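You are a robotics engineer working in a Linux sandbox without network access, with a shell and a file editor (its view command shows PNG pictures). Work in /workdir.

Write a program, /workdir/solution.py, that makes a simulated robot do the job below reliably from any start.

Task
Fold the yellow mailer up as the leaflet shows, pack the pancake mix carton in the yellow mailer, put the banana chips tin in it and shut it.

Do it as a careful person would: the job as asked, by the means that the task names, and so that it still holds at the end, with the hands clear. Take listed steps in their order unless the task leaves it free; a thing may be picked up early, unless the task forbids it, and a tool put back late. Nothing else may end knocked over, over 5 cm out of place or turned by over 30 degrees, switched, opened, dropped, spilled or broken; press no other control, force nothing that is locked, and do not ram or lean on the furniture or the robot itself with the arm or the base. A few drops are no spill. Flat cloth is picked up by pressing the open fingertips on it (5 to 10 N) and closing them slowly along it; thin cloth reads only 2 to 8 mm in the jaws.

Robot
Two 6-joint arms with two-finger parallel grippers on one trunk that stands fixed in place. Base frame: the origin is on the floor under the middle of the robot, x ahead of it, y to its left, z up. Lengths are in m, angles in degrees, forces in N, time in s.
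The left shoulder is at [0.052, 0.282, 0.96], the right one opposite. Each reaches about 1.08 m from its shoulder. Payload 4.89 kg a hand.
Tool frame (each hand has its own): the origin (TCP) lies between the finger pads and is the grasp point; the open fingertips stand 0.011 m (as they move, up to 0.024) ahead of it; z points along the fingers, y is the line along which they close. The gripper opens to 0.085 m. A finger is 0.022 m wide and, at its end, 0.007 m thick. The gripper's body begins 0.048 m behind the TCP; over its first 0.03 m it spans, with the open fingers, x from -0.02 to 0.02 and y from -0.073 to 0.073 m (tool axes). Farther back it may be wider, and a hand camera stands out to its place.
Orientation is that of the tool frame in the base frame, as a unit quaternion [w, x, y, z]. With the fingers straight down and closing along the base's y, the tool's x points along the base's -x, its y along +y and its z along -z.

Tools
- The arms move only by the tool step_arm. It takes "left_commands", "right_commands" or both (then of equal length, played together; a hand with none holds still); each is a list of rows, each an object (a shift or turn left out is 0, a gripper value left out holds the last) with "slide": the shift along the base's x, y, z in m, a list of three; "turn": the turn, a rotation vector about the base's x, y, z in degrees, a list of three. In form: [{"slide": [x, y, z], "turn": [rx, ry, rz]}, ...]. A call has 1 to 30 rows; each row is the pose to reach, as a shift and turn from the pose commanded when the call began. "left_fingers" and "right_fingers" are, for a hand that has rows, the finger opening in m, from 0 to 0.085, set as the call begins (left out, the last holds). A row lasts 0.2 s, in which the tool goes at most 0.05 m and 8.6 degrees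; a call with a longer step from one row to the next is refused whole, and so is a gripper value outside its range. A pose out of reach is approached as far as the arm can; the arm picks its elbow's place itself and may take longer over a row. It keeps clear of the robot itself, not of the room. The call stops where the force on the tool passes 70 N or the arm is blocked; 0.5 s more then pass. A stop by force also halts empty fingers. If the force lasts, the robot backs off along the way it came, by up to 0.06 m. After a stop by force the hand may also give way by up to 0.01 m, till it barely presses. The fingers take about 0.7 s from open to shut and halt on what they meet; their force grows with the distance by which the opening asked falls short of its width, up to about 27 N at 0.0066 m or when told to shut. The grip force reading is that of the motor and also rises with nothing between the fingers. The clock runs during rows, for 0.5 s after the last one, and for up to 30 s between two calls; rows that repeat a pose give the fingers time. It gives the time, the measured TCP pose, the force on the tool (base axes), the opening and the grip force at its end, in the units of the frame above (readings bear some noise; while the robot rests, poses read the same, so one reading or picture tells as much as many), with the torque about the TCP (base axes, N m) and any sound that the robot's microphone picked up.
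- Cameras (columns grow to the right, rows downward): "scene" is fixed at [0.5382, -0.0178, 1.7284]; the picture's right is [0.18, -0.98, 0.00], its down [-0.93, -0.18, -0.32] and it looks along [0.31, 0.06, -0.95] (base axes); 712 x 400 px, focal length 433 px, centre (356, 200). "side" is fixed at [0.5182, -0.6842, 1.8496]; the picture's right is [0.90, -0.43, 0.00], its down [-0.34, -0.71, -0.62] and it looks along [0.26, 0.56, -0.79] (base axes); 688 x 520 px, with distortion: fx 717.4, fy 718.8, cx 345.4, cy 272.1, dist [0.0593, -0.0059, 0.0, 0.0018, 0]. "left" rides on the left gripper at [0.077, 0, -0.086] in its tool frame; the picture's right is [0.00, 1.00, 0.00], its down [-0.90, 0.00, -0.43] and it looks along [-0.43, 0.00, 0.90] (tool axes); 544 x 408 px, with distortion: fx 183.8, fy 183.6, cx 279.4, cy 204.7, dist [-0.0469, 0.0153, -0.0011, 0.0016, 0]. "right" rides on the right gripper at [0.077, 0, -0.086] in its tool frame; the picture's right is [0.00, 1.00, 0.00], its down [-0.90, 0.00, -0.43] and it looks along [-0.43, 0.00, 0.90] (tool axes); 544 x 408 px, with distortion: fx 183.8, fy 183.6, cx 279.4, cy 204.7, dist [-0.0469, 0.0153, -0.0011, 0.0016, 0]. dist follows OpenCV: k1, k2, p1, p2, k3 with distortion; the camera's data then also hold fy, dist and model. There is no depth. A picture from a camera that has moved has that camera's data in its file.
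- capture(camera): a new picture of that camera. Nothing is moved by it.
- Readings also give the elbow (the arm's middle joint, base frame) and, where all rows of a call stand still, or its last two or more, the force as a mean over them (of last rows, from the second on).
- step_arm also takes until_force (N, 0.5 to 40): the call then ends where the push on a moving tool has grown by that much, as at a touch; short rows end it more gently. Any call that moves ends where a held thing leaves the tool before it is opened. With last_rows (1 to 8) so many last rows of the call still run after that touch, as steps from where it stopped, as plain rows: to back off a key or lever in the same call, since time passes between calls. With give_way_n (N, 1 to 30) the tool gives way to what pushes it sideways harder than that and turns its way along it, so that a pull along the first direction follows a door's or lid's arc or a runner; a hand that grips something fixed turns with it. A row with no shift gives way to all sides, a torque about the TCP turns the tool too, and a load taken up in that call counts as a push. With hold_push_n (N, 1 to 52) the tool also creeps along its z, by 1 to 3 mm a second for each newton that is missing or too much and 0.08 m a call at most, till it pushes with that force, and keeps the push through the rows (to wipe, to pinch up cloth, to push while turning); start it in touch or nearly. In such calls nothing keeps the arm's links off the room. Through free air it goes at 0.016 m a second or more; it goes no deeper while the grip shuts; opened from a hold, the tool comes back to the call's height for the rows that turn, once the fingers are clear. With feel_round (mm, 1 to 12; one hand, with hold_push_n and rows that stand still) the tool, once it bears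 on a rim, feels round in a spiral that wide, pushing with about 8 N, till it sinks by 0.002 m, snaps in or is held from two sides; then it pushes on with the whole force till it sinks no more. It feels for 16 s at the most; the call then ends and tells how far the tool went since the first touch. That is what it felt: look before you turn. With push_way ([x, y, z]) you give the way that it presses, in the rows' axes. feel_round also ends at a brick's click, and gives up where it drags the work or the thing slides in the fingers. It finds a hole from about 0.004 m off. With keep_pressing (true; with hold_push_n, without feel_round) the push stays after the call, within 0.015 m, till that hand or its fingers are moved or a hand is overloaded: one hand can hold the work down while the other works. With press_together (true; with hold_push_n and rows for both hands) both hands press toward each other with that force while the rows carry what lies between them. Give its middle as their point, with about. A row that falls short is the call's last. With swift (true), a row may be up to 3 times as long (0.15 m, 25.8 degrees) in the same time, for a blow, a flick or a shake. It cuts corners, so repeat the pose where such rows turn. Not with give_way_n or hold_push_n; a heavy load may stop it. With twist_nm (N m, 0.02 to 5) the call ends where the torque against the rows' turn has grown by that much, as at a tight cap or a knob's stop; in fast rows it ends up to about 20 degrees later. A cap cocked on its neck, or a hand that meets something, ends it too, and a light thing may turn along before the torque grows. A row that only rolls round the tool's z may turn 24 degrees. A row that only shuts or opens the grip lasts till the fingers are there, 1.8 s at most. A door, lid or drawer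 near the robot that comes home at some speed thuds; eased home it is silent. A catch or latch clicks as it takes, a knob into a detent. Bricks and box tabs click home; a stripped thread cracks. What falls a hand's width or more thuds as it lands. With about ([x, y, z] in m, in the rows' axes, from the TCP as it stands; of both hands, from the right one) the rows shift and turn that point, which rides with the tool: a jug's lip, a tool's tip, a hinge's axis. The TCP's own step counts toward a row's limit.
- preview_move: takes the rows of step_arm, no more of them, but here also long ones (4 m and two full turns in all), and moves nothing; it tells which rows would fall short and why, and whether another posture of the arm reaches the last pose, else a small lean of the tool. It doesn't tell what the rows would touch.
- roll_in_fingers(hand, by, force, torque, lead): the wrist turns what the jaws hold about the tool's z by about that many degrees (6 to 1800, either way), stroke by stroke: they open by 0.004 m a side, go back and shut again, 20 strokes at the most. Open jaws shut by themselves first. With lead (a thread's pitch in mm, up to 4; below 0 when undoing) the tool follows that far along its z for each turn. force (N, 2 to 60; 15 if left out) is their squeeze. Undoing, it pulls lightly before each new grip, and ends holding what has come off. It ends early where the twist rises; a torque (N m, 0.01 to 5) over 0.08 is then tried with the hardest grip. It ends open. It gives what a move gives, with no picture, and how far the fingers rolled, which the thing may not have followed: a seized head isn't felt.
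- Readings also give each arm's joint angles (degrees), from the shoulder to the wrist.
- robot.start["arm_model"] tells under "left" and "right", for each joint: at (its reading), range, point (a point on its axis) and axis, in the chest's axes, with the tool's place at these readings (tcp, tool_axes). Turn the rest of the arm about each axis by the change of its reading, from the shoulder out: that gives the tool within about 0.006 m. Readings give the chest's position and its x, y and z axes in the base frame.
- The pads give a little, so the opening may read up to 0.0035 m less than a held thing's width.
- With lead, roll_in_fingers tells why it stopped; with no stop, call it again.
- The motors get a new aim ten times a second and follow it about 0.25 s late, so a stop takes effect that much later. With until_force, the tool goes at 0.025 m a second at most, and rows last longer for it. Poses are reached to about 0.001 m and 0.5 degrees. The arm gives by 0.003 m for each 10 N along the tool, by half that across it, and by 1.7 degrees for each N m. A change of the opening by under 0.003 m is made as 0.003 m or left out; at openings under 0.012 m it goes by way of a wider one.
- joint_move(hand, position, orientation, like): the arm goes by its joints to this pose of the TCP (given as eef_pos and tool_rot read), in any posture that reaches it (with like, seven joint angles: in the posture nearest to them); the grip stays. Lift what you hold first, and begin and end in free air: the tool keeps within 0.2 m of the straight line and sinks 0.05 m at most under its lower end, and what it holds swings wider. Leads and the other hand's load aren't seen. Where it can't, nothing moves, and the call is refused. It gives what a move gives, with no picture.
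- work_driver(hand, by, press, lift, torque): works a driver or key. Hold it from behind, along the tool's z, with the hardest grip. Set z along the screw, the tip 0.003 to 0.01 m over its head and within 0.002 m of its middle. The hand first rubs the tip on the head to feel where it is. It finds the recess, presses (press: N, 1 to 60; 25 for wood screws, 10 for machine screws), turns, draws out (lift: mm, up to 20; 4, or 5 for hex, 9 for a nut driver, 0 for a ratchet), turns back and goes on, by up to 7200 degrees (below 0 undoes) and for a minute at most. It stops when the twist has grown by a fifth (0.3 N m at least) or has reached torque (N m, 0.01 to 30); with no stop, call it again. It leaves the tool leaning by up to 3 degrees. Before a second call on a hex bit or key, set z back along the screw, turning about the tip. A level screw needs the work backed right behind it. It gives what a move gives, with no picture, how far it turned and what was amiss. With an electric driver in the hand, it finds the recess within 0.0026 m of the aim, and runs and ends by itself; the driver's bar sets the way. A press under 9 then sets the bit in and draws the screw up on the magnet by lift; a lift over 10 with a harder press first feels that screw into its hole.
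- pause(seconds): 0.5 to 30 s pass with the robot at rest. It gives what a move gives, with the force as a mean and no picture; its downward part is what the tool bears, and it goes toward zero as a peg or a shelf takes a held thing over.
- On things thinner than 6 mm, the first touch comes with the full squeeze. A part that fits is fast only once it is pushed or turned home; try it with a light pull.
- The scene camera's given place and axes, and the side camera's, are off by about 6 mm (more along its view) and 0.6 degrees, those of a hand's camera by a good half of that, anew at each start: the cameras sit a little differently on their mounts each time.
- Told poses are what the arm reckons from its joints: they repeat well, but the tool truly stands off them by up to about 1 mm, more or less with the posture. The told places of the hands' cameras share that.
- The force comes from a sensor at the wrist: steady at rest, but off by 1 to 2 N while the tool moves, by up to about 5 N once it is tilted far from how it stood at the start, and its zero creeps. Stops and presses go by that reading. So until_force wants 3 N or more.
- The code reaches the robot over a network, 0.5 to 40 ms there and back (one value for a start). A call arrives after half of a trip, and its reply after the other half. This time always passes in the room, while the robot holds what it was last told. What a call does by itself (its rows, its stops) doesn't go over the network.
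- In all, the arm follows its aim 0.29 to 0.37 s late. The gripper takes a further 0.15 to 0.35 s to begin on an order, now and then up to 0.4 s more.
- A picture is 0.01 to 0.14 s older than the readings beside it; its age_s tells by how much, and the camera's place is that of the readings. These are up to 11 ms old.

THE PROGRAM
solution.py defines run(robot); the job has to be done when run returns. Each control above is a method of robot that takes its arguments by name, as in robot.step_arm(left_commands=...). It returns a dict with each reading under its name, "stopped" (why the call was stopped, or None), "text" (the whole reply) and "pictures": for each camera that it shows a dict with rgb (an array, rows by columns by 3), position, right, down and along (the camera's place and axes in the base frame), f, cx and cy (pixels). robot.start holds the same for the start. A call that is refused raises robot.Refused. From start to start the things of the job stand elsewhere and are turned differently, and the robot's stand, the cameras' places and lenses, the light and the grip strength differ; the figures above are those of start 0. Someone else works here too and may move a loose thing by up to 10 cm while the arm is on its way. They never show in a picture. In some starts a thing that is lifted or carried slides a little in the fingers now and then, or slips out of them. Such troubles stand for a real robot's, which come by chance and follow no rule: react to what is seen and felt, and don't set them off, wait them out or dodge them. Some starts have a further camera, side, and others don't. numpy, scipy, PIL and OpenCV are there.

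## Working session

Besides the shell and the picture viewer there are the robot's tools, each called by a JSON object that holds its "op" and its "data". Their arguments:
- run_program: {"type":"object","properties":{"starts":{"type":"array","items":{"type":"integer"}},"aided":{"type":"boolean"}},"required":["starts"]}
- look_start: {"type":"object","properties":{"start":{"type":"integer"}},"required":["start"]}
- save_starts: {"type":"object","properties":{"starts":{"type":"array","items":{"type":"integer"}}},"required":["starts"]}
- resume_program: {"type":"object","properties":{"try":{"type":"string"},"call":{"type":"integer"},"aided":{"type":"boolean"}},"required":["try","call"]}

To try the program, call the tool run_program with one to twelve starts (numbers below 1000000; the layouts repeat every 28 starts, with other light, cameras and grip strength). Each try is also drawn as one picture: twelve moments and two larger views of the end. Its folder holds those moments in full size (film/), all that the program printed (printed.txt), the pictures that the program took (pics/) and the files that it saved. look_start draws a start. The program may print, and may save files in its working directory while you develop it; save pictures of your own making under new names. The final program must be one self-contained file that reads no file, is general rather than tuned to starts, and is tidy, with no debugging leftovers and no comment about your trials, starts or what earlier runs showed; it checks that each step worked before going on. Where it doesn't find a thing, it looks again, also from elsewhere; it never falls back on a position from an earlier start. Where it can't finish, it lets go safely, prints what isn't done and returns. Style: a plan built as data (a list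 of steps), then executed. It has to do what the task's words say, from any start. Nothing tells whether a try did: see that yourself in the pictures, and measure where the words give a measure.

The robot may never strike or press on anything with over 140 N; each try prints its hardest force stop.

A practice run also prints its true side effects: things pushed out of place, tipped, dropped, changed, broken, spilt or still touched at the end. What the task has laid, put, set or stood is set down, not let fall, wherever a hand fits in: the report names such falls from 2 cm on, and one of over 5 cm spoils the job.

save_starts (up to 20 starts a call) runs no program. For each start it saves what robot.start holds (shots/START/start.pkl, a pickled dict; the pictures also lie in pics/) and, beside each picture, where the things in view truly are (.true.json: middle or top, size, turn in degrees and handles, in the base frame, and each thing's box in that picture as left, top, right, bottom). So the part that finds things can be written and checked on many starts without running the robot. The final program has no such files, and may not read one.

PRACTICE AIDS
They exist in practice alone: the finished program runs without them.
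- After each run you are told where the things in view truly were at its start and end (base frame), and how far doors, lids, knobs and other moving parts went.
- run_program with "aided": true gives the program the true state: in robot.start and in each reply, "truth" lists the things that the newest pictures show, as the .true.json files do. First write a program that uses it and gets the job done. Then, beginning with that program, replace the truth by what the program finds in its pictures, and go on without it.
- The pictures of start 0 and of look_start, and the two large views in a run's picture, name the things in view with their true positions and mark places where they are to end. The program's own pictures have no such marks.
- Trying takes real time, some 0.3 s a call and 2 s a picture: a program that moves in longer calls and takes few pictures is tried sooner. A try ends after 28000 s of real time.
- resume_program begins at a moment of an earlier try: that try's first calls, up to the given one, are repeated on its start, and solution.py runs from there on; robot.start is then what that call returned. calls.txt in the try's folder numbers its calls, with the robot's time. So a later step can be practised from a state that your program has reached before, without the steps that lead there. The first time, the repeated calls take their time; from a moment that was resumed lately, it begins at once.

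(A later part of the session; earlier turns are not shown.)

```bash
cd /workdir && sed -n 1,520p solution.py
```

```text
"""Fold a roll-end mailer from its flat blank, pack a carton and a tin in it and shut it.

Lengths are in mm and angles in degrees. The mailer's frame has its origin on the table under the
middle of the base, x towards its right side wall and y towards its back wall. Sides, and the hands
that work there, are 1 for right and -1 for left. Card springs back by about two fifths of a fold,
so every crease is bent well past its final angle and held there for a while.
"""
import copy
import itertools
import re
from collections import namedtuple

import cv2
import numpy as np
from scipy.spatial.transform import Rotation

X, Y, Z = np.eye(3)
TABLE = 740.0
CARD = 2.9
CARRY = 30
HAND = {1: 'right', -1: 'left'}

# grip: the opening that holds it gently; grip_height: of the fingertips over its bottom; floor: what it will lie on
Thing = namedtuple('Thing', 'name colour size grip grip_height floor')
CARTON = Thing('pancake mix carton', 'green', (110, 55, 20), 53, 10, CARD)
TIN = Thing('banana chips tin', 'red', (54, 54, 18), 50, 4, CARD + 20)


class Trouble(Exception):
    """A step did not work."""


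def require(fine, complaint):
    if not fine:
        raise Trouble(complaint)


def sin(deg):
    return np.sin(np.radians(deg))


def cos(deg):
    return np.cos(np.radians(deg))


def unit(v):
    return np.asarray(v, float) / np.linalg.norm(v)


def sweep(start, end, by=10):
    return np.linspace(start, end, int(np.ceil(abs(end - start) / by)) + 1)


def turn(axis, deg):
    return cv2.Rodrigues(unit(axis) * np.radians(float(deg)))[0]


def turn_between(R0, R1):
    return Rotation.from_matrix(R1 @ R0.T).as_rotvec(degrees=True)


SQUARE = turn(Z, -90)
DOWN = np.diag([-1.0, 1, -1])


# ---------------------------------------------------------------- hands

def tool(heading, dip, roll=0):
    """Fingers pointing along a heading (0 to the back, 90 to the right), dip degrees below level.

    With no roll the camera is on the under side; a positive roll brings it round to the fingers' right.
    """
    level = np.array([[0, -1, 0], [0, 0, 1], [-1, 0, 0]], float)
    return turn(Z, -heading) @ turn(X, -dip) @ level @ turn(Z, -roll)


def tip_length(opening):
    """How far the fingertips stand ahead of the tool's origin."""
    return np.sqrt(57.5 ** 2 - (opening / 2 - 5.7) ** 2) - 33


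def tip_extent(R, way, depth=7):
    """How far the last `depth` mm of the shut fingers stand out from the middle of their tips along `way`."""
    x, y, z = R.T @ way
    return max(a * abs(x) + b * abs(y) + c * z for a, b, c in ((9.7, 3.9, 0), (11, 5.4, -2), (11, 6.3, -depth)))


class Arms:
    """Moves the hands; a pose is a place and the tool's axes, a path a list of poses."""

    def __init__(self, robot):
        self.robot = robot
        self.reply = robot.start
        self.aim = {side: self.pose(side) for side in HAND}
        self.clicks = 0

    def read(self, side, name):
        return np.array(self.reply[f'{HAND[side]}_{name}'])

    def pose(self, side):
        return self.read(side, 'eef_pos') * 1000, Rotation.from_quat(np.roll(self.read(side, 'tool_rot'), -1)).as_matrix()

    def force(self, side):
        return self.read(side, 'mean force' if f'{HAND[side]}_mean force' in self.reply else 'wrist_force')

    def opening(self, side):
        return float(self.read(side, 'gripper_width')) * 1000

    def shifted(self, side, by):
        p, R = self.aim[side]
        return p + by, R

    def rows(self, side, path, step, swing):
        p, R = self.aim[side]
        rows = []
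        for q, Q in path:
            w = turn_between(R, Q)
            n = max(1, int(np.ceil(max(np.linalg.norm(q - p) / step, np.linalg.norm(w) / swing) - 1e-6)))
            rows += [(p + (q - p) * i / n, cv2.Rodrigues(np.radians(w) * i / n)[0] @ R) for i in range(1, n + 1)]
            p, R = q, Q
        return rows

    def attempt(self, paths, fingers=(), step=45, swing=8.4, carrying=False, **options):
        """Go along the paths, setting the fingers' openings on the way; tells why if that ends early.

        Card that slides off the fingers halts the robot as a lost load does: unless carrying, both hands then go on.
        """
        fingers = dict(fingers)
        paths = {**{side: [self.aim[side]] * 4 for side in fingers}, **paths}
        while any(paths.values()):
            rows = {side: self.rows(side, path or [self.aim[side]], step, swing) for side, path in paths.items()}
            count, call = min(30, max(map(len, rows.values()))), dict(options)
            for side, own in rows.items():
                own += own[-1:] * (count - len(own))
                p, R = self.aim[side]
                call[f'{HAND[side]}_commands'] = [
                    {'slide': ((q - p) / 1000).tolist(), 'turn': turn_between(R, Q).tolist()} for q, Q in own[:count]]
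            call.update({f'{HAND[side]}_fingers': opening / 1000 for side, opening in fingers.items()})
            self.reply = self.robot.step_arm(**call)
            self.clicks += self.reply['text'].count('click')
            why = self.reply['stopped']
            if why:
                held_at, self.aim = self.aim, {side: self.pose(side) for side in HAND}
                if carrying or 'left the tool' not in why:
                    return why
                row = int(re.search(r'row (\d+)|$', why)[1] or count)
                paths = {side: rows[side][min(row, len(rows[side]) - 1):] if side in rows else [held_at[side]] for side in HAND}
                continue
            self.aim.update({side: own[count - 1] for side, own in rows.items()})
            if any(np.linalg.norm(self.pose(side)[0] - self.aim[side][0]) > 25 for side in rows):
                self.aim.update({side: self.pose(side) for side in rows})
                return 'a hand fell short of its place'
            paths, fingers = {side: own[count:] for side, own in rows.items()}, {}
        return None

    def move(self, paths, fingers=(), **options):
        why = self.attempt(paths, fingers, **options)
        require(not why, why)

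    def set_fingers(self, side, opening):
        self.move({}, {side: opening})

    def wait(self, seconds):
        self.reply = self.robot.pause(seconds=seconds)

    def press(self, free, newtons):
        """Lower the hands, whose readings in free air are given, until each bears down with so many newtons."""
        for _ in range(5):
            missing = {side: newtons - (self.force(side) - zero)[2] for side, zero in free.items()}
            if all(abs(short) < 1 + 0.12 * newtons for short in missing.values()):
                return
            self.move({side: [self.shifted(side, -Z * np.clip(short / 3, -5, 5))] * 2 for side, short in missing.items()}, step=3)
        require(max(missing.values()) < newtons / 2, 'a hand finds nothing to bear on')


# ---------------------------------------------------------------- eyes

def flat_blank():
    """Panel by panel: the panel it hangs on, a point and the direction of its crease, and its outline."""
    def across(*half):
        return [*half, *[(-u, v) for u, v in half[::-1]]]

    panels = {'base': (None, (0, 0), X, across((88, -54), (88, 54))),
              'front wall': ('base', (0, -54), -X, across((86, -117), (86, -54))),
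              'back wall': ('base', (0, 54), X, across((86, 54), (86, 117))),
              'lid': ('back wall', (0, 117.1), X, across((78, 117), (78, 221.7))),
              'tuck flap': ('lid', (0, 221.7), X, across((73.3, 221.7), (73.3, 259), (70.6, 269), (63.3, 276.6), (53.3, 279.4)))}
    ear = np.array([(85.3, 57.8), (131, 57.8), (135.3, 61.5), (135.3, 100), (110, 114), (85.3, 115.6)])
    wing = [(78, 119), (88, 121.5), (100, 127.5), (110, 135.5), (120, 146.5), (131.5, 165), (131.5, 197.5), (78, 216)]
    for side, hand in HAND.items():
        for name, parent, u, outline in (
                ('front ear', 'front wall', 85, ear * (1, -1)),
                ('back ear', 'back wall', 85, ear),
                ('outer wall', 'base', 88.3, [(88, -55.8), (151.4, -55.8), (151.4, 55.8), (88, 55.8)]),
                ('wall top', f'{hand} outer wall', 151.4, [(151.4, -52), (158.1, -52), (158.1, 52), (151.4, 52)]),
                ('inner wall', f'{hand} wall top', 158.1, [(158.1, -52), (221, -49), (221, 49), (158.1, 52)]),
                ('wing', 'lid', 77, wing)):
            panels[f'{hand} {name}'] = parent, (side * u, 0), -side * Y, np.array(outline) * (side, 1)
    return panels


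def rim_points(panels, spacing=4):
    """Points along the panels' edges, with the edges' directions and the panels' numbers."""
    points, directions, owners = [], [], []
    for number, (_, _, _, outline) in enumerate(panels.values()):
        corners = np.pad(np.array(outline, float), ((0, 0), (0, 1)))
        for a, b in zip(corners, np.roll(corners, -1, 0)):
            count = max(2, int(np.linalg.norm(b - a) / spacing))
            points += [a + (b - a) * (i + 0.5) / count for i in range(count)]
            directions += [unit(b - a)] * count
            owners += [number] * count
    return np.array(points), np.array(directions), np.array(owners)


PANELS = flat_blank()
CREASES = list(PANELS)[1:]
STATE = ['x', 'y', 'yaw', *CREASES]
RIM, RIM_DIRECTION, RIM_OWNER = rim_points(PANELS)
CAMERAS = {'scene': (6, 6, 10, 0.6, 0.6, 0.6), 'side': (6, 6, 10, 0.6, 0.6, 0.6),
           'left': (3, 3, 4, 0.35, 0.35, 0.35), 'right': (3, 3, 4, 0.35, 0.35, 0.35)}
PICTURE_DOUBT = np.array([0.5, 0.5, 0.7, 0.1, 0.1, 0.1, 0.3])


def panel_frames(state):
    """The axes and the origins of all panels for a place, a turn and the creases' angles."""
    frames = {'base': (turn(Z, state[2]), np.array([state[0], state[1], TABLE + CARD / 2]))}
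    for name, angle in zip(CREASES, state[3:]):
        parent, point, axis, _ = PANELS[name]
        (R, origin), bend, point = frames[parent], turn(axis, angle), np.array([*point, 0])
        frames[name] = R @ bend, origin + R @ (point - bend @ point)
    return [np.array(part) for part in zip(*frames.values())]


def placed(frames, points, owners):
    return np.einsum('nij,nj->ni', frames[0][owners], points) + frames[1][owners]


def filled(shape, faces):
    """A mask of all panels, from the pixels of their rim points."""
    mask = np.zeros(shape, np.uint8)
    for number in range(len(PANELS)):
        pixels = faces[:, RIM_OWNER == number].reshape(-1, 2)
        pixels = pixels[~np.isnan(pixels[:, 0])]
        if len(pixels) > 2:
            cv2.fillConvexPoly(mask, cv2.convexHull(np.round(pixels * 8).astype(np.int32)), 1, shift=3)
    return mask.astype(np.float32)


class View:
    """A picture, with the correction found for its camera's mount."""

    def __init__(self, camera, picture, mount):
        self.camera, self.picture, self.mount = camera, picture, mount
        self.axes = np.array([picture['right'], picture['down'], picture['along']]).T
        self.position = np.array(picture['position']) * 1000
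        self.colour = cv2.GaussianBlur(picture['rgb'].astype(np.float32), (0, 0), 0.7)
        red, green, blue = self.colour.transpose(2, 0, 1)
        light = np.maximum(red, green) + 40
        self.yellow = (np.minimum(red, green) - blue) / light
        self.green = (green - red) / light * (green > blue) - 0.1
        self.red = (red - green - np.abs(green - blue)) / light - 0.22
        self.robot = ((light < 85) | (blue > red + 25)).astype(np.float32)

    def project(self, points, nudge=0):
        """Pixels of the points; those behind the camera or far beside it become NaN."""
        mount, picture = self.mount + nudge, self.picture
        local = (points - self.position) @ self.axes
        local = local - mount[:3] - np.cross(np.radians(mount[3:]), local)
        depth = np.where(local[..., 2] > 0.4 * np.hypot(local[..., 0], local[..., 1]), local[..., 2], np.nan)
        x, y = local[..., 0] / depth, local[..., 1] / depth
        k1, k2, p1, p2, k3 = picture.get('dist', np.zeros(5))
        r = x * x + y * y
        x, y = x * k + 2 * p1 * x * y + p2 * (r + 2 * x * x), y * k + 2 * p2 * x * y + p1 * (r + 2 * y * y)
        return np.stack([picture['f'] * x + picture['cx'], picture.get('fy', picture['f']) * y + picture['cy']], -1) - 0.5

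    @staticmethod
    def sample(image, pixels, outside=np.nan):
        pixels = np.nan_to_num(pixels, nan=-9).astype(np.float32)
        return cv2.remap(image, pixels[..., 0], pixels[..., 1], cv2.INTER_LINEAR, borderValue=(outside,) * 3)

    def map(self, image, xs, ys, height):
        """The image laid on a level plane: rows along x, columns along y."""
        x, y = np.meshgrid(xs, ys, indexing='ij')
        return self.sample(image, self.project(np.stack([x, y, x * 0 + TABLE + height], -1)))

    def faces(self, frames):
        return np.array([self.project(placed(frames, RIM + face * CARD / 2 * Z, RIM_OWNER)) for face in (-1, 1)])

    def outline(self, frames):
        """The rim points on the mailer's outline: their numbers, places on their panels, pixels and outward normals."""
        faces = self.faces(frames)
        tangent = self.project(placed(frames, RIM + RIM_DIRECTION - CARD / 2 * Z, RIM_OWNER)) - faces[0]
        normal = tangent[:, ::-1] * (1, -1) / (np.linalg.norm(tangent, axis=1)[:, None] + 1e-9)
        mask = filled(self.yellow.shape, faces)
        covered = self.sample(mask, faces.mean(0)[:, None] + normal[:, None] * np.array([[-1.], [1.]]) * (
            2.5 + np.abs(np.sum((faces[1] - faces[0]) * normal, 1)) / 2)[:, None, None])
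        normal *= np.sign(covered[:, :1] - covered[:, 1:])
        chosen = np.flatnonzero(np.abs(covered[:, 0] - covered[:, 1]) > 0.8)
        upper = (np.sum((faces[1] - faces[0]) * normal, 1) > 0)[chosen].astype(int)
        return chosen, RIM[chosen] + np.outer(upper - 0.5, CARD * Z), faces[upper, chosen], normal[chosen]

    def edges(self, pixels, normals, reach):
        """For each point, how far along its normal the yellow ends, and how clearly."""
        offsets = np.arange(-np.ceil(reach.max()) - 2, np.ceil(reach.max()) + 2.1, 0.5)
        lines = pixels[:, None] + normals[:, None] * offsets[:, None]
        yellow, robot = self.sample(self.yellow, lines), self.sample(self.robot, lines)
        drop = np.nan_to_num(yellow[:, :-4] - yellow[:, 4:])
        offsets, before, top, after = offsets[4:-4], drop[:, 1:-3], drop[:, 2:-2], drop[:, 3:-1]
        away = np.abs(offsets) / reach[:, None]
        merit = top * (1 - away ** 2 / 2) * ((top >= before) & (top > after) & (away <= 1) & (yellow[:, :-8] > 0.15) & (robot[:, 8:] < 0.5))
        best = np.arange(len(pixels)), merit.argmax(1)
        between = (after - before)[best] / np.maximum(2 * top - before - after, 1e-6)[best] / 4
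        found = merit[best] > 0
        return (offsets[best[1]] + between) * found, np.clip((top[best] - 0.02) / 0.05, 0, 1) * found


class Sight:
    """What is known of the mailer's place and creases, and of the cameras' mounts, kept by a Kalman filter."""

    def __init__(self):
        self.mean = np.zeros(len(STATE) + 6 * len(CAMERAS))
        self.spread = np.diag(np.concatenate([np.full(len(STATE), 0.3), *CAMERAS.values()]) ** 2)
        self.mounts = {camera: len(STATE) + 6 * i + np.arange(6) for i, camera in enumerate(CAMERAS)}
        self.share = 0

    def __getitem__(self, name):
        return self.mean[STATE.index(name)]

    def expect(self, name, value, doubt):
        i = STATE.index(name)
        self.mean[i] = value
        self.spread[i], self.spread[:, i], self.spread[i, i] = 0, 0, doubt ** 2

    def loosen(self, name, doubt):
        self.spread[STATE.index(name), STATE.index(name)] += doubt ** 2

    def view(self, camera, picture):
        return View(camera, picture, self.mean[self.mounts[camera]])

    def searched(self, views):
        """The guess for a mailer of the known shape that may lie anywhere on the table."""
        xs, ys, half = np.arange(250., 1350, 4), np.arange(-750., 750, 4), 76
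        state = self.mean[:len(STATE)].copy()
        height = placed(panel_frames(state), RIM, RIM_OWNER)[:, 2].max() - TABLE
        slopes = {}
        for view in views:
            if view.position[2] > TABLE + 3 * height + 100:
                slope = np.nan_to_num(np.gradient(np.clip(view.map(view.yellow, xs, ys, CARD), 0.1, 0.6)))
                slopes[view] = (slope / (np.linalg.norm(slope, axis=0) + 0.04)).astype(np.float32)

        def match(yaw):
            rim, score = placed(panel_frames([*state[:2], yaw, *state[3:]]), RIM, RIM_OWNER), 0
            for view, slope in slopes.items():
                rays = rim - view.position
                cells = (view.position + rays * (TABLE + CARD / 2 - view.position[2]) / rays[:, 2:])[:, :2] - state[:2]
                shape = filled((2 * half + 1,) * 2, (cells / 4 + half)[None, :, ::-1])
                wanted = np.gradient(cv2.GaussianBlur(shape, (0, 0), 1.3))
                score = score + sum(cv2.matchTemplate(a, b, cv2.TM_CCORR) for a, b in zip(slope, wanted))
            i, j = np.unravel_index(score.argmax(), score.shape)
            return score.max(), xs[i + half], ys[j + half], yaw

        state[:3] = max(map(match, range(0, 360, 4)))[1:]
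        guess = copy.deepcopy(self)
        for name, value, doubt in zip(STATE, max(map(match, state[2] + np.arange(-12, 13, 2)))[1:], (10, 10, 3)):
            guess.expect(name, value, doubt)
        return guess

    def misfit(self, view, state, own, spread, shrink):
        """The outline's distances from the yellow's edges in one view, their slopes and weights, and which of them meet."""
        frames = panel_frames(state)
        numbers, points, pixels, normals = view.outline(frames)
        if len(numbers) < 12 or view.position[2] < TABLE + 10:
            return None
        world = placed(frames, points, RIM_OWNER[numbers])
        moved = [view.project(placed(panel_frames(state + step), points, RIM_OWNER[numbers])) for step in 0.1 * np.eye(len(state))]
        moved += [view.project(world, step) for step in 0.1 * np.eye(6)]
        slopes = np.nan_to_num(np.sum((np.array(moved) - pixels) * normals, -1).T / 0.1)
        reach = 2 + shrink * np.clip(2.5 * np.sqrt(np.sum(slopes @ spread * slopes, 1)), 1, 30)
        distance, clear = view.edges(pixels, normals, reach)
        distance = distance - 0.3 - own[6]
        scale = view.picture['f'] / np.linalg.norm(world - view.position, axis=1)
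        weight = clear / (1 + (distance / (0.3 * reach + 0.3 * scale)) ** 2) ** 2 / (1.2 ** 2 + (1.5 * scale) ** 2)
        hidden = view.sample(view.robot, pixels[:, None] + normals[:, None] * np.array([[-2.], [2.]]), 1).max(1) > 0.5
        return distance, slopes, weight, (clear * (np.abs(distance) < 1.2 + scale))[~hidden]

    def fitted(self, views, angles=()):
        """What is known once the outline is fitted to the views, beginning from these angles of some creases."""
        fit = copy.deepcopy(self)
        for crease, angle in dict(angles).items():
            fit.expect(crease, angle, 8)
        size, count = len(fit.mean), len(STATE)
        prior = np.concatenate([fit.mean, np.zeros(7 * len(views))])
        firmness = np.diag(np.concatenate([np.zeros(size), np.tile(PICTURE_DOUBT ** -2, len(views))]))
        firmness[:size, :size] = np.linalg.inv(fit.spread)
        guess = prior.copy()
        for shrink in (1, 1, 0.7, 0.7, 0.45, 0.45, 0.25, 0.25, 0.1, 0, 0):
            normal, pull, met = firmness.copy(), firmness @ (prior - guess), [np.zeros(1)]
            for i, view in enumerate(views):
                own = size + 7 * i + np.arange(7)
                shared = np.concatenate([np.arange(count), fit.mounts[view.camera]])
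                view.mount = guess[shared[count:]] + guess[own[:6]]
                found = fit.misfit(view, guess[:count], guess[own], fit.spread[np.ix_(shared, shared)], shrink)
                if found:
                    distance, slopes, weight, hits = found
                    slopes = np.hstack([slopes, slopes[:, count:], np.ones((len(slopes), 1))])
                    used = np.concatenate([shared, own])
                    normal[np.ix_(used, used)] += slopes.T * weight @ slopes
                    pull[used] += slopes.T @ (weight * distance)
                    met.append(hits)
            guess += np.linalg.solve(normal, pull)
        fit.mean, fit.spread = guess[:size], np.linalg.inv(normal)[:size, :size]
        fit.share = np.concatenate(met).mean()
        return fit

    def shows_card(self, views, crease, angle):
        """Whether the views show card where a panel would stand out from the rest, were its crease at that angle."""
        state, seen = self.mean[:len(STATE)], [np.zeros(50)]
        known, other = panel_frames(state), panel_frames(np.where(np.array(STATE) == crease, angle, state))
        for view in views:
            rest, whole = (filled(view.yellow.shape, view.faces(frames)) for frames in (known, other))
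            seen.append(view.yellow[(whole > cv2.dilate(rest, None)) & (view.robot < 0.5)] > 0.35)
        return np.concatenate(seen).mean() > 0.45


def find_table_edge(views):
    """The x of the table's front edge: where the floor gives way to the wood."""
    xs, ys = np.arange(450., 800), np.arange(-340., 480, 8)
    total = np.zeros(len(xs) - 6)
    for view in views:
        colour = view.map(view.colour, xs, ys, 0)
        warmth = (colour[..., 0] - colour[..., 2]) / (colour[..., 0] + 40)
        rise = np.clip(warmth[6:] - warmth[:-6], -0.08, 0.08) + 0.2 * np.minimum(np.abs(np.log(
            (colour[6:, :, 0] + 20) / (colour[:-6, :, 0] + 20))), 0.4)
        total += np.nan_to_num(rise).sum(1)
    return xs[3 + cv2.GaussianBlur(total[None], (0, 0), 2).argmax()]


def patches(mask):
    """The outlines of a mask's patches, with the gaps that print leaves in them filled."""
    closed = cv2.morphologyEx(mask, cv2.MORPH_CLOSE, np.ones((9, 9), np.uint8))
    return list(cv2.findContours(closed, cv2.RETR_EXTERNAL, cv2.CHAIN_APPROX_SIMPLE)[0])


def find_thing(views, colour, size, floor=0):
    """The middle and the long side's direction of a green or red thing of that size, from the nearest view that shows it whole."""
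    xs, ys = np.arange(450., 1150, 1.5), np.arange(-650., 750, 1.5)
    sightings = []
    for view in views:
        mask = (view.map(getattr(view, colour), xs, ys, floor + size[2] / 2) > 0).astype(np.uint8)
        without_reflections = cv2.morphologyEx(mask, cv2.MORPH_OPEN, np.ones((5, 5), np.uint8))
        for contour in patches(mask) + patches(without_reflections):
            corners = cv2.boxPoints(cv2.minAreaRect(contour))[:, ::-1] * 1.5 + (xs[0], ys[0])
            long, short = sorted((corners[1] - corners[0], corners[2] - corners[1]), key=np.linalg.norm, reverse=True)
            yaw, middle = np.degrees(np.arctan2(long[1], long[0])), np.array([*corners.mean(0), TABLE + floor])
            ray = turn(Z, -yaw) @ (middle + Z * size[2] / 2 - view.position)
            rays = ray + size / 2 * np.array(list(itertools.product((-1, 1), repeat=3)))
            cast = rays * ray[2] / rays[:, 2:] - ray
            low, high = cast.min(0), cast.max(0)
            excess = np.linalg.norm([long, short], axis=1) - (high - low)[:2]
            if ray[2] < -40 and np.all(excess < (8, 18)) and np.all(excess + (high - low - size)[:2] > -8):
                doubt = np.linalg.norm(ray) / view.picture['f'] + np.abs(excess).sum() / 4
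                sightings.append((doubt, middle - turn(Z, yaw) @ (low + high) / 2, yaw))
    return min(sightings, key=lambda sighting: sighting[0])[1:] if sightings else None


class Job:
    """The hands, the cameras and what they have found."""

    def __init__(self, robot):
        self.robot, self.arms, self.sight = robot, Arms(robot), Sight()
        self.cameras = [camera for camera in CAMERAS if camera != 'side' or camera in robot.start['pictures']]
        self.views, self.edge, self.lane = [], None, None

    @property
    def origin(self):
        return np.array([self.sight['x'], self.sight['y'], TABLE])

    @property
    def axes(self):
        return turn(Z, self.sight['yaw'])

    def local(self, point):
        return self.axes.T @ (point - self.origin)

    def at(self, place, R, opening=0):
        """The pose with the middle of the fingertips at a place of the mailer's frame."""
        return self.origin + self.axes @ (np.asarray(place, float) - R[:, 2] * tip_length(opening)), self.axes @ R

    def against(self, place, way, R, depth=7, opening=0):
        """The pose at which the fingers, pushing along `way`, meet a face at that place."""
        return self.at(place - way * tip_extent(R, way, depth), R, opening)

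    def look(self):
        self.views = [self.sight.view(camera, self.robot.capture(camera=camera)['pictures'][camera]) for camera in self.cameras]
        return self.views

    def expect(self, angles, doubt):
        for crease, angle in angles.items():
            self.sight.expect(crease, angle, doubt)

    def expect_place(self, origin, spin, doubt):
        for name, value, share in zip(STATE, (*origin[:2], self.sight['yaw'] + spin), (1, 1, 0.4)):
            self.sight.expect(name, value, doubt * share)

    def sees_mailer(self, drift=2, guesses=({},)):
        """Look and fit the mailer's outline, near its last place or else anywhere, from the best of some guesses of angles."""
        for name, share in zip(STATE, (1, 1, 0.5)):
            self.sight.loosen(name, drift * share)
        views = self.look()
        fits = [self.sight.fitted(views, angles) for angles in guesses]
        best = max(fits, key=lambda fit: fit.share + 0.02 * (fit is fits[0]))
        if best.share < 0.72:
            elsewhere = self.sight.searched(views).fitted(views, guesses[0])
            best = elsewhere if elsewhere.share > best.share + 0.08 else best
        if best.share > 0.35:
            self.sight = best
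        return best.share > 0.35

    def locate(self, drift=2, guesses=({},)):
```

```bash
cd /workdir && sed -n 520,900p solution.py
```

```text
    def locate(self, drift=2, guesses=({},)):
        require(self.sees_mailer(drift, guesses) or self.sees_mailer(drift, guesses), 'the mailer cannot be made out')

    def measure(self, crease, angles, drift=2):
        """The angle of a crease that should have come to the first of these, but may lie near another."""
        self.sight.expect(crease, angles[0], 8)
        self.locate(drift, [{crease: angle} for angle in angles])
        return self.sight[crease]

    def has_turned(self, crease, angle):
        """Whether a small panel, which should have come to that angle, is gone from where it stood."""
        before = self.sight[crease]
        self.sight.expect(crease, angle, 4)
        self.locate(1.5)
        stayed = self.sight.shows_card(self.views, crease, before)
        if stayed:
            self.sight.expect(crease, before, 8)
        return not stayed

    def mailer_stays(self):
        """Look again, with both hands free; tells whether the mailer is still seen where it was."""
        origin, axes = self.origin, self.axes
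        if not self.sees_mailer():
            self.look_around(self.sees_mailer, 'mailer')
            return False
        return np.linalg.norm(self.origin - origin) + 2 * np.linalg.norm(turn_between(axes, self.axes)) < 18

    def come_near(self, ways, fingers=()):
        """Take hands along `ways()` to the mailer, going after it if it is no longer where it was."""
        for _ in range(4):
            paths = ways()
            self.arms.move(paths, fingers)
            if self.mailer_stays():
                return
            self.arms.move({side: [self.arms.shifted(side, 60 * Z)] for side in paths})
        raise Trouble('the mailer does not stay in place')

    def find(self, thing, floor=0, cameras=CAMERAS):
        return find_thing([view for view in self.views if view.camera in cameras], thing.colour, np.array(thing.size), floor)

    def glimpse(self, thing):
        """The rough place in the mailer's frame of a thing that lies anyhow in or against the tray: where most views show its colour."""
        along, across = np.arange(-56., 57, 2), np.arange(-200., 201, 2)
        votes = sum(view.map(getattr(view, thing.colour), self.origin[0] + along, self.origin[1] + across, 40) > 0 for view in self.views)
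        rows, columns = np.nonzero(votes >= 2)
        if np.sum(np.abs(across[columns]) < 110) > 40:
            return (self.axes.T @ (along[rows].mean(), across[columns].mean(), 0))[:2]
        return None

    def look_around(self, sees, name):
        """Look until `sees()` gives something, taking the hands and their cameras elsewhere as need be."""
        for place in (None, (640, 300), (540, 430), (850, 400)):
            if place:
                self.arms.move({side: [self.arms.shifted(side, Z * max(0, TABLE + 280 - self.arms.aim[side][0][2])),
                                       (np.array([place[0], (self.lane or 0) - side * place[1], TABLE + 320]), DOWN)] for side in HAND})
            found = sees()
            if found:
                return found
        raise Trouble(f'the {name} is not to be found')

    def seek(self, thing):
        return self.look_around(lambda: self.look() and self.find(thing), thing.name)


# ---------------------------------------------------------------- folding

def survey(job):
    """Find the blank, the table's edge and a lane between the things; two close looks also true up the cameras."""
    job.expect_place(np.array([750, 0]), -90, 500)
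    job.sight = job.sight.searched(job.look())
    job.look_around(job.sees_mailer, 'mailer')
    right, left = sorted(job.seek(thing)[0][1] for thing in (CARTON, TIN))
    job.lane = np.clip(np.clip(20, right + 265, left - 290) if left - right > 555 else (left + right) / 2 - 12, -20, 160)
    for heading in (0, 110):
        job.arms.move({side: [(job.origin + (20, -side * 130, 190), turn(Z, side * heading) @ DOWN)] for side in HAND}, {1: 85, -1: 85})
        job.locate(0)
    job.edge = find_table_edge([view for view in job.views if view.camera in HAND.values()])


def hold_down(job, side, place, R, newtons, opening=0):
    """Press the mailer onto the table with the fingertips."""
    arms = job.arms

    def above(height):
        return job.against(np.array([*place, CARD + height]), -Z, R, opening=opening)

    arms.move({side: [above(22), above(8)]})
    free = arms.force(side)
    arms.move({side: [above(-newtons / 4)]}, step=4)
    arms.press({side: free}, newtons)


def square_up(job):
    """With a finger on each back ear, slide the blank until its front crease lies along the table's edge."""
    arms = job.arms
    goal = np.array([job.edge + 52, job.lane, TABLE])
    hands = {side: SQUARE @ tool(-side * 35, 60) for side in HAND}

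    def over_ears(height, shift=0, spin=0):
        spots = {side: job.origin + shift + turn(Z, spin) @ job.axes @ (side * 108, 82, CARD + height) for side in HAND}
        return {side: [(spots[side] + Z * tip_extent(R, -Z) - R[:, 2] * tip_length(0), R)] for side, R in hands.items()}

    for _ in range(8):
        job.come_near(lambda: over_ears(70), {1: 0, -1: 0})
        shift, spin = goal - job.origin, turn_between(job.axes, SQUARE)[2]
        if abs(shift[0]) < 3 and abs(shift[1]) < 15 and abs(spin) < 2:
            return
        spin = np.clip(1.4 * spin, -40, 40)
        arms.move(over_ears(8))
        free = {side: arms.force(side) for side in HAND}
        arms.move(over_ears(-2), step=4)
        arms.press(free, 8)
        if job.mailer_stays():
            sunk = {side: arms.aim[side][0] - path[0][0] for side, path in over_ears(0).items()}
            way = [over_ears(0, 1.1 * shift * t, spin * t) for t in sweep(0, 1, 0.1)]
            arms.move({side: [(poses[side][0][0] + sunk[side], hands[side]) for poses in way] for side in HAND}, step=15)
            job.expect_place(goal, 0.67 * spin, 3 + np.linalg.norm(shift) / 10 + abs(spin) / 4)
        arms.move({side: [arms.shifted(side, 12 * Z), arms.shifted(side, 70 * Z)] for side in HAND})
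        job.locate()
    raise Trouble('the blank does not come square to the edge')


def get_under_flap(job, holder, pusher):
    """Tip the blank over the table's edge, put the left fingers under its raised far end and hold its base down."""
    arms = job.arms
    low, wide = np.array([-56, 238, 2.0]), 70

    def over_front(height):
        return job.against(np.array([15, -104, height]), -Z, holder, opening=wide)

    for _ in range(3):
        arms.move({1: [job.at((30, -130, 110), holder), over_front(22)],
                   -1: [job.at((-150, 200, 120), pusher), job.against(low - 34 * X + 20 * Z, -Z, pusher)]}, {1: wide, -1: 0})
        job.locate()
        if abs(job.origin[0] - job.edge - 52) < 6 and abs(job.origin[1] - job.lane) < 25:
            break
        arms.move({side: [arms.shifted(side, 100 * Z)] for side in HAND})
        square_up(job)
    arms.move({1: [over_front(12)], -1: [job.against(low - 34 * X, -Z, pusher)]}, step=10)
    arms.move({1: [over_front(-6.5)]}, step=4)
    arms.move({-1: [job.against(low, -Z, pusher)]}, step=15)
    arms.move({1: [over_front(12)]}, step=5)
    hold_down(job, 1, (15, -20), holder, 26, wide)
    job.expect({'back wall': 6, 'lid': 4}, 2)
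    job.locate(3)


def fold_back_wall(job):
    """Swing the blank's far end up and over, then slide down the lid and bend the back wall itself further."""
    arms = job.arms
    holder, pusher = tool(0, 19), tool(80, 38, 90)

    def lifting(angle, inward=0.0, out=0):
        """On the tuck flap's edge, or that share of the way from there to the back wall."""
        along, way = np.array([0, cos(angle), sin(angle)]), np.array([0, -sin(angle), cos(angle)])
        R = tool(80 + 25 * min(1, 3 * inward), 38 + 22 * min(1, 3 * inward), 90)
        place = np.array([-56 + 16 * inward - out, 54, CARD / 2]) + (184 - 134 * inward) * along - way * CARD / 2
        return job.against(place, way, R, 14)

    for _ in range(3):
        if job.sight['back wall'] < 15:
            get_under_flap(job, holder, pusher)
            arms.move({-1: [lifting(t) for t in sweep(5, 25)]}, step=12)
        else:
            below = job.sight['back wall'] - 10
            arms.move({-1: [lifting(below, out=50), lifting(below)]})
        arms.move({-1: [lifting(t) for t in sweep(max(35, job.sight['back wall']), 135)]}, step=35)
        arms.move({-1: [lifting(135, t) for t in sweep(0, 1, 0.12)]}, step=20)
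        arms.move({-1: [lifting(t, 1) for t in sweep(135, 158, 5)]}, step=5)
        arms.wait(8)
        arms.move({-1: [lifting(t, 1) for t in sweep(158, 132)] + [lifting(132, t) for t in sweep(1, 0, 0.12)]}, step=20)
        arms.move({-1: [lifting(t) for t in sweep(132, 80)] + [lifting(80, out=50)]}, step=35)
        job.expect({'right back ear': -26, 'left back ear': -26, 'lid': 2, 'tuck flap': 0}, 3)
        angle = job.measure('back wall', sweep(91, 0, 25))
        if not 15 < angle < 82:
            arms.move({1: [arms.shifted(1, 30 * Z), job.at((30, -150, 60), holder)]}, step=30)
        if angle > 82:
            return
    raise Trouble('the back wall does not stay up')


def fold_front_wall(job):
    """Pull the front wall out over the table's edge, then swing it up and over from beneath."""
    arms = job.arms
    holder, pusher = tool(90, 41, 90), tool(0, 45)
    hinge = np.array([24, -54, CARD / 2])

    def lifting(angle):
        along, way = np.array([0, -cos(angle), sin(angle)]), np.array([0, sin(angle), cos(angle)])
        if angle < 45:
            return job.at(hinge + 62.5 * along - way * CARD / 2 + pusher @ (11, 0, 13 + (45 - angle) / 9), pusher)
        return job.at(hinge + 49.5 * along - way * CARD / 2 + pusher @ (11, 0, 0), pusher)

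    job.come_near(lambda: {-1: [job.at((-200, 10, 150), holder), job.at((-110, 15, 60), holder)]})
    hold_down(job, -1, (-62, 25), holder, 28)
    for _ in range(5):
        missing = job.origin[0] - job.edge - 27
        if abs(missing) < 3:
            break
        arms.move({-1: [arms.shifted(-1, -X * (1.1 * missing + 3 * np.sign(missing))), arms.shifted(-1, -X * 1.1 * missing)]}, step=8)
        job.expect_place(job.origin - X * missing, 0, 5)
        job.locate()
    require(abs(job.origin[0] - job.edge - 27) < 8, "the front wall does not come out over the table's edge")
    for _ in range(3):
        arms.move({1: [job.at((30, -150, 30), pusher), job.at((30, -135, -25), pusher), lifting(-8)]}, {1: 0})
        arms.move({1: [lifting(t) for t in sweep(0, 30)]}, step=6)
        arms.move({1: [lifting(t) for t in sweep(30, 159)]}, step=12)
        arms.wait(8)
        arms.move({1: [lifting(t) for t in sweep(159, 60)] + [job.at((150, -130, 80), pusher)]}, step=20)
        job.expect({'back wall': 86.5, 'right front ear': -38, 'left front ear': -38}, 3)
        if job.measure('front wall', sweep(93, 0, 25)) > 82:
            arms.move({-1: [arms.shifted(-1, 22 * Z)]}, step=10)
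            job.locate()
            hold_down(job, -1, (-58, 5), holder, 26)
            job.locate()
            return
    raise Trouble('the front wall does not stay up')


def fold_ear(job, side, end):
    """Turn in the ear on one side of the front wall (end -1) or the back wall (end 1)."""
    arms = job.arms
    flip = np.array([side, -end, 1])
    wall = 'front' if end < 0 else 'back'

    def pushing(angle, out=0):
        R = tool(-side * (90 + end * np.interp(angle, (0, 150), (14, -12))), np.interp(angle, (60, 150), (35, 42)), -side * 90)
        along, way = np.array([cos(angle), sin(angle), 0]), np.array([-sin(angle), cos(angle), 0])
        place = flip * (np.array([85, -55, 17]) + 38 * along - way * CARD / 2)
        return job.against(place - out * R[:, 2], flip * way, R)

    for _ in range(3):
        arms.move({side: [pushing(-55, 50), pushing(-55)]}, {side: 0})
        arms.move({side: [pushing(t) for t in sweep(-45, 150, 12)]}, step=9)
        arms.wait(4)
        arms.move({side: [pushing(t) for t in sweep(150, 50, 20)] + [pushing(50, 70)]}, step=20)
        job.sight.loosen(f'{wall} wall', 4)
        if job.has_turned(f'{HAND[side]} {wall} ear', 87):
            return
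    raise Trouble('an ear does not stay turned in')


def carry(job, sides, origin, yaw):
    """Take the mailer to a new place with the hands that bear on it or grip it."""
    arms = job.arms
    spin = turn_between(job.axes, turn(Z, yaw))[2]
    way = [(job.origin + (origin - job.origin) * t, turn(Z, spin * t)) for t in sweep(0, 1, 0.25)]
    arms.move({side: [(o + Q @ (arms.aim[side][0] - job.origin), Q @ arms.aim[side][1]) for o, Q in way] for side in sides},
              step=8, swing=2)
    job.expect_place(origin, spin, 4)
    job.locate()


def bring_over_edge(job, side, movers):
    """Slide and turn the mailer until the front corner of a side flap stands out over the table's edge."""
    corner, yaw, overhang = (side * 198, -49.5, 0), -90 - side * 7, 23
    if side in movers:
        hold_down(job, side, (side * 180, 15), tool(-side * 60, 55, -side * 90), 14)
    for _ in range(4):
        carry(job, movers, np.array([job.edge - overhang - (turn(Z, yaw) @ corner)[0], job.origin[1], TABLE]), yaw)
        missing = (job.origin + job.axes @ corner)[0] - job.edge + overhang
        if abs(missing) < 4:
            break
    require(abs(missing) < 8, "the side flap does not come out over the table's edge")
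    if side in movers:
        job.arms.move({side: [job.arms.shifted(side, 40 * Z)]})
        job.locate()


def raise_side_wall(job, side):
    """Swing a side flap up by its front corner and leave it standing half raised."""
    arms = job.arms
    R = tool(0, 45, -side * 90)

    def lifting(angle, out=0):
        along, way = np.array([side * cos(angle), 0, sin(angle)]), np.array([-side * sin(angle), 0, cos(angle)])
        return job.against(np.array([side * 88.3, -38 - out, CARD / 2]) + 110 * along - way * CARD / 2, way, R, 14)

    for _ in range(3):
        arms.move({side: [job.at((side * 198, -80, 60), R), lifting(-6, 35), lifting(-6)]})
        arms.move({side: [lifting(t) for t in sweep(0, 30)]}, step=10)
        arms.move({side: [lifting(t) for t in sweep(30, 92)]}, step=20)
        arms.wait(3)
        arms.move({side: [lifting(t) for t in sweep(92, 35)] + [lifting(35, 40)]}, step=25)
        job.expect({f'{HAND[side]} wall top': 1, f'{HAND[side]} inner wall': 1}, 1)
        if job.measure(f'{HAND[side]} outer wall', (47, 24, 0), drift=3) > 38:
            return
    raise Trouble('the side flap does not stay raised')


def pinch_home(job, side):
    """Rock the pinching fingers, which walks the inner wall's tabs to their slots, then press on top; tells if both clicked."""
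    arms = job.arms
    arms.clicks = 0

    def leaning(u, z, lean=0, opening=0):
        return job.at((side * u, -2, z), tool(-side * 90, 90 + lean, -side * 90), opening)

    for lean in (7, 14, 7, 0) * 4:
        arms.move({side: [leaning(84.6 + 0.38 * lean, 22, lean, 13)] * 2}, {side: 6})
        if arms.clicks >= 2:
            break
    arms.move({side: [leaning(85, 22, 0, 30)]}, {side: 30})
    arms.move({side: [leaning(85, 82, 0, 30)]})
    arms.move({side: [leaning(83, 73)] * 3}, {side: 0})
    arms.move({side: [leaning(83, 58)] * 8}, step=5)
    arms.move({side: [leaning(85, 80)]})
    return arms.clicks >= 2


def roll_side_wall(job, side):
    """Stand the outer wall against one finger, roll the inner wall over with the other and pinch it home."""
    arms = job.arms
    wide, outside = 58, 90.2

    def inner_tip(u, z, dip, opening=wide):
        place = (side * (u + opening / 2 * sin(dip)), 0, z - opening / 2 * cos(dip))
        return job.at(place, tool(-side * 90, dip, -side * 90), opening)

    def rising(angle, back=0):
        r = np.interp(angle, (50, 90), (116, 106)) + back
        return inner_tip(88.3 + r * cos(angle) + 6 * sin(angle), CARD / 2 + r * sin(angle) - 6 * cos(angle),
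                         np.interp(angle, (50, 90), (42, 30)))

    def rolling(angle):
        u, z = 88.3 - 44 * sin(angle) + 2.5 * cos(angle), 64.5 + 44 * cos(angle) + 1.5 * sin(angle)
        return inner_tip(u, z, max(30, np.degrees(np.arcsin(max(0, outside - u) / wide))))

    def catching(angle, above=0):
        """Astride a wall that has sprung back, with the outer fingertip on its outer face."""
        r = np.interp(angle, (50, 90), (56, 36))
        return inner_tip(88.3 + r * cos(angle) + 2 * sin(angle) - wide * sin(52), r * sin(angle) + wide * cos(52) + above, 52)

    arms.move({side: [rising(36, 45), rising(36)]}, {side: wide})
    arms.move({side: [rising(t) for t in sweep(36, 90)]}, step=20)
    arms.move({side: [rolling(t) for t in sweep(10, 90)]}, step=9)
    for again in (False, True, True):
        if again:
            arms.move({side: [arms.shifted(side, 30 * Z), catching(40, 45), catching(40)]}, {side: wide}, step=15)
            arms.move({side: [catching(t) for t in sweep(40, 90)]}, step=9)
        arms.move({side: [inner_tip(outside - wide * sin(dip), np.interp(dip, (52, 90), (66, 40)), dip)
                          for dip in sweep(58, 90, 8)]}, step=9)
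        for opening, z in ((46, 33), (34, 27), (23, 22), (13, 22)):
            arms.move({side: [inner_tip(outside + 0.5 - opening, z, 90, opening)] * 2}, {side: opening})
        if pinch_home(job, side):
            job.expect({f'{HAND[side]} {part}': 89.8 for part in ('outer wall', 'wall top', 'inner wall', 'front ear', 'back ear')}, 0.3)
            job.expect({'front wall': 88.5, 'back wall': 88.5}, 1)
            job.locate()
            return
    raise Trouble('the tabs do not click into their slots')


def astride(job, side, out=0):
    """The pose for pinching a finished side wall, or so far back from it."""
    R = turn(X, 25) @ tool(-side * 90, 90, -side * 90)
    return job.at(np.array([side * 85, 4, 30]) - R[:, 2] * out, R, 10)


def change_hands(job):
    """Hold the mailer by its finished right wall, which frees the left hand."""
    arms = job.arms
    arms.move({1: [astride(job, 1, 60)] * 3}, {1: 32})
    arms.move({1: [astride(job, 1)]})
    free = arms.force(1)
    arms.set_fingers(1, 0)
    require(6 < arms.opening(1) < 14, 'the right wall is not between the fingers')
    arms.press({1: free}, 12)
    arms.move({-1: [arms.shifted(-1, 30 * Z), job.at((-190, -10, 110), tool(90, 41, 90))]})
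    job.locate()


def slide_back(job):
    """Slide the tray in from the table's edge and let go of it."""
    arms = job.arms
    arms.move({-1: [job.at((-200, -60, 150), tool(90, 90, 90))]})
    carry(job, [1], np.array([job.edge + 66, max(job.lane, 40), TABLE]), -90)
    arms.move({1: [astride(job, 1)] * 3}, {1: 30})
    arms.move({1: [astride(job, 1, 70), job.at((200, -60, 150), tool(-90, 90, -90), 30)]})
    job.locate()
```

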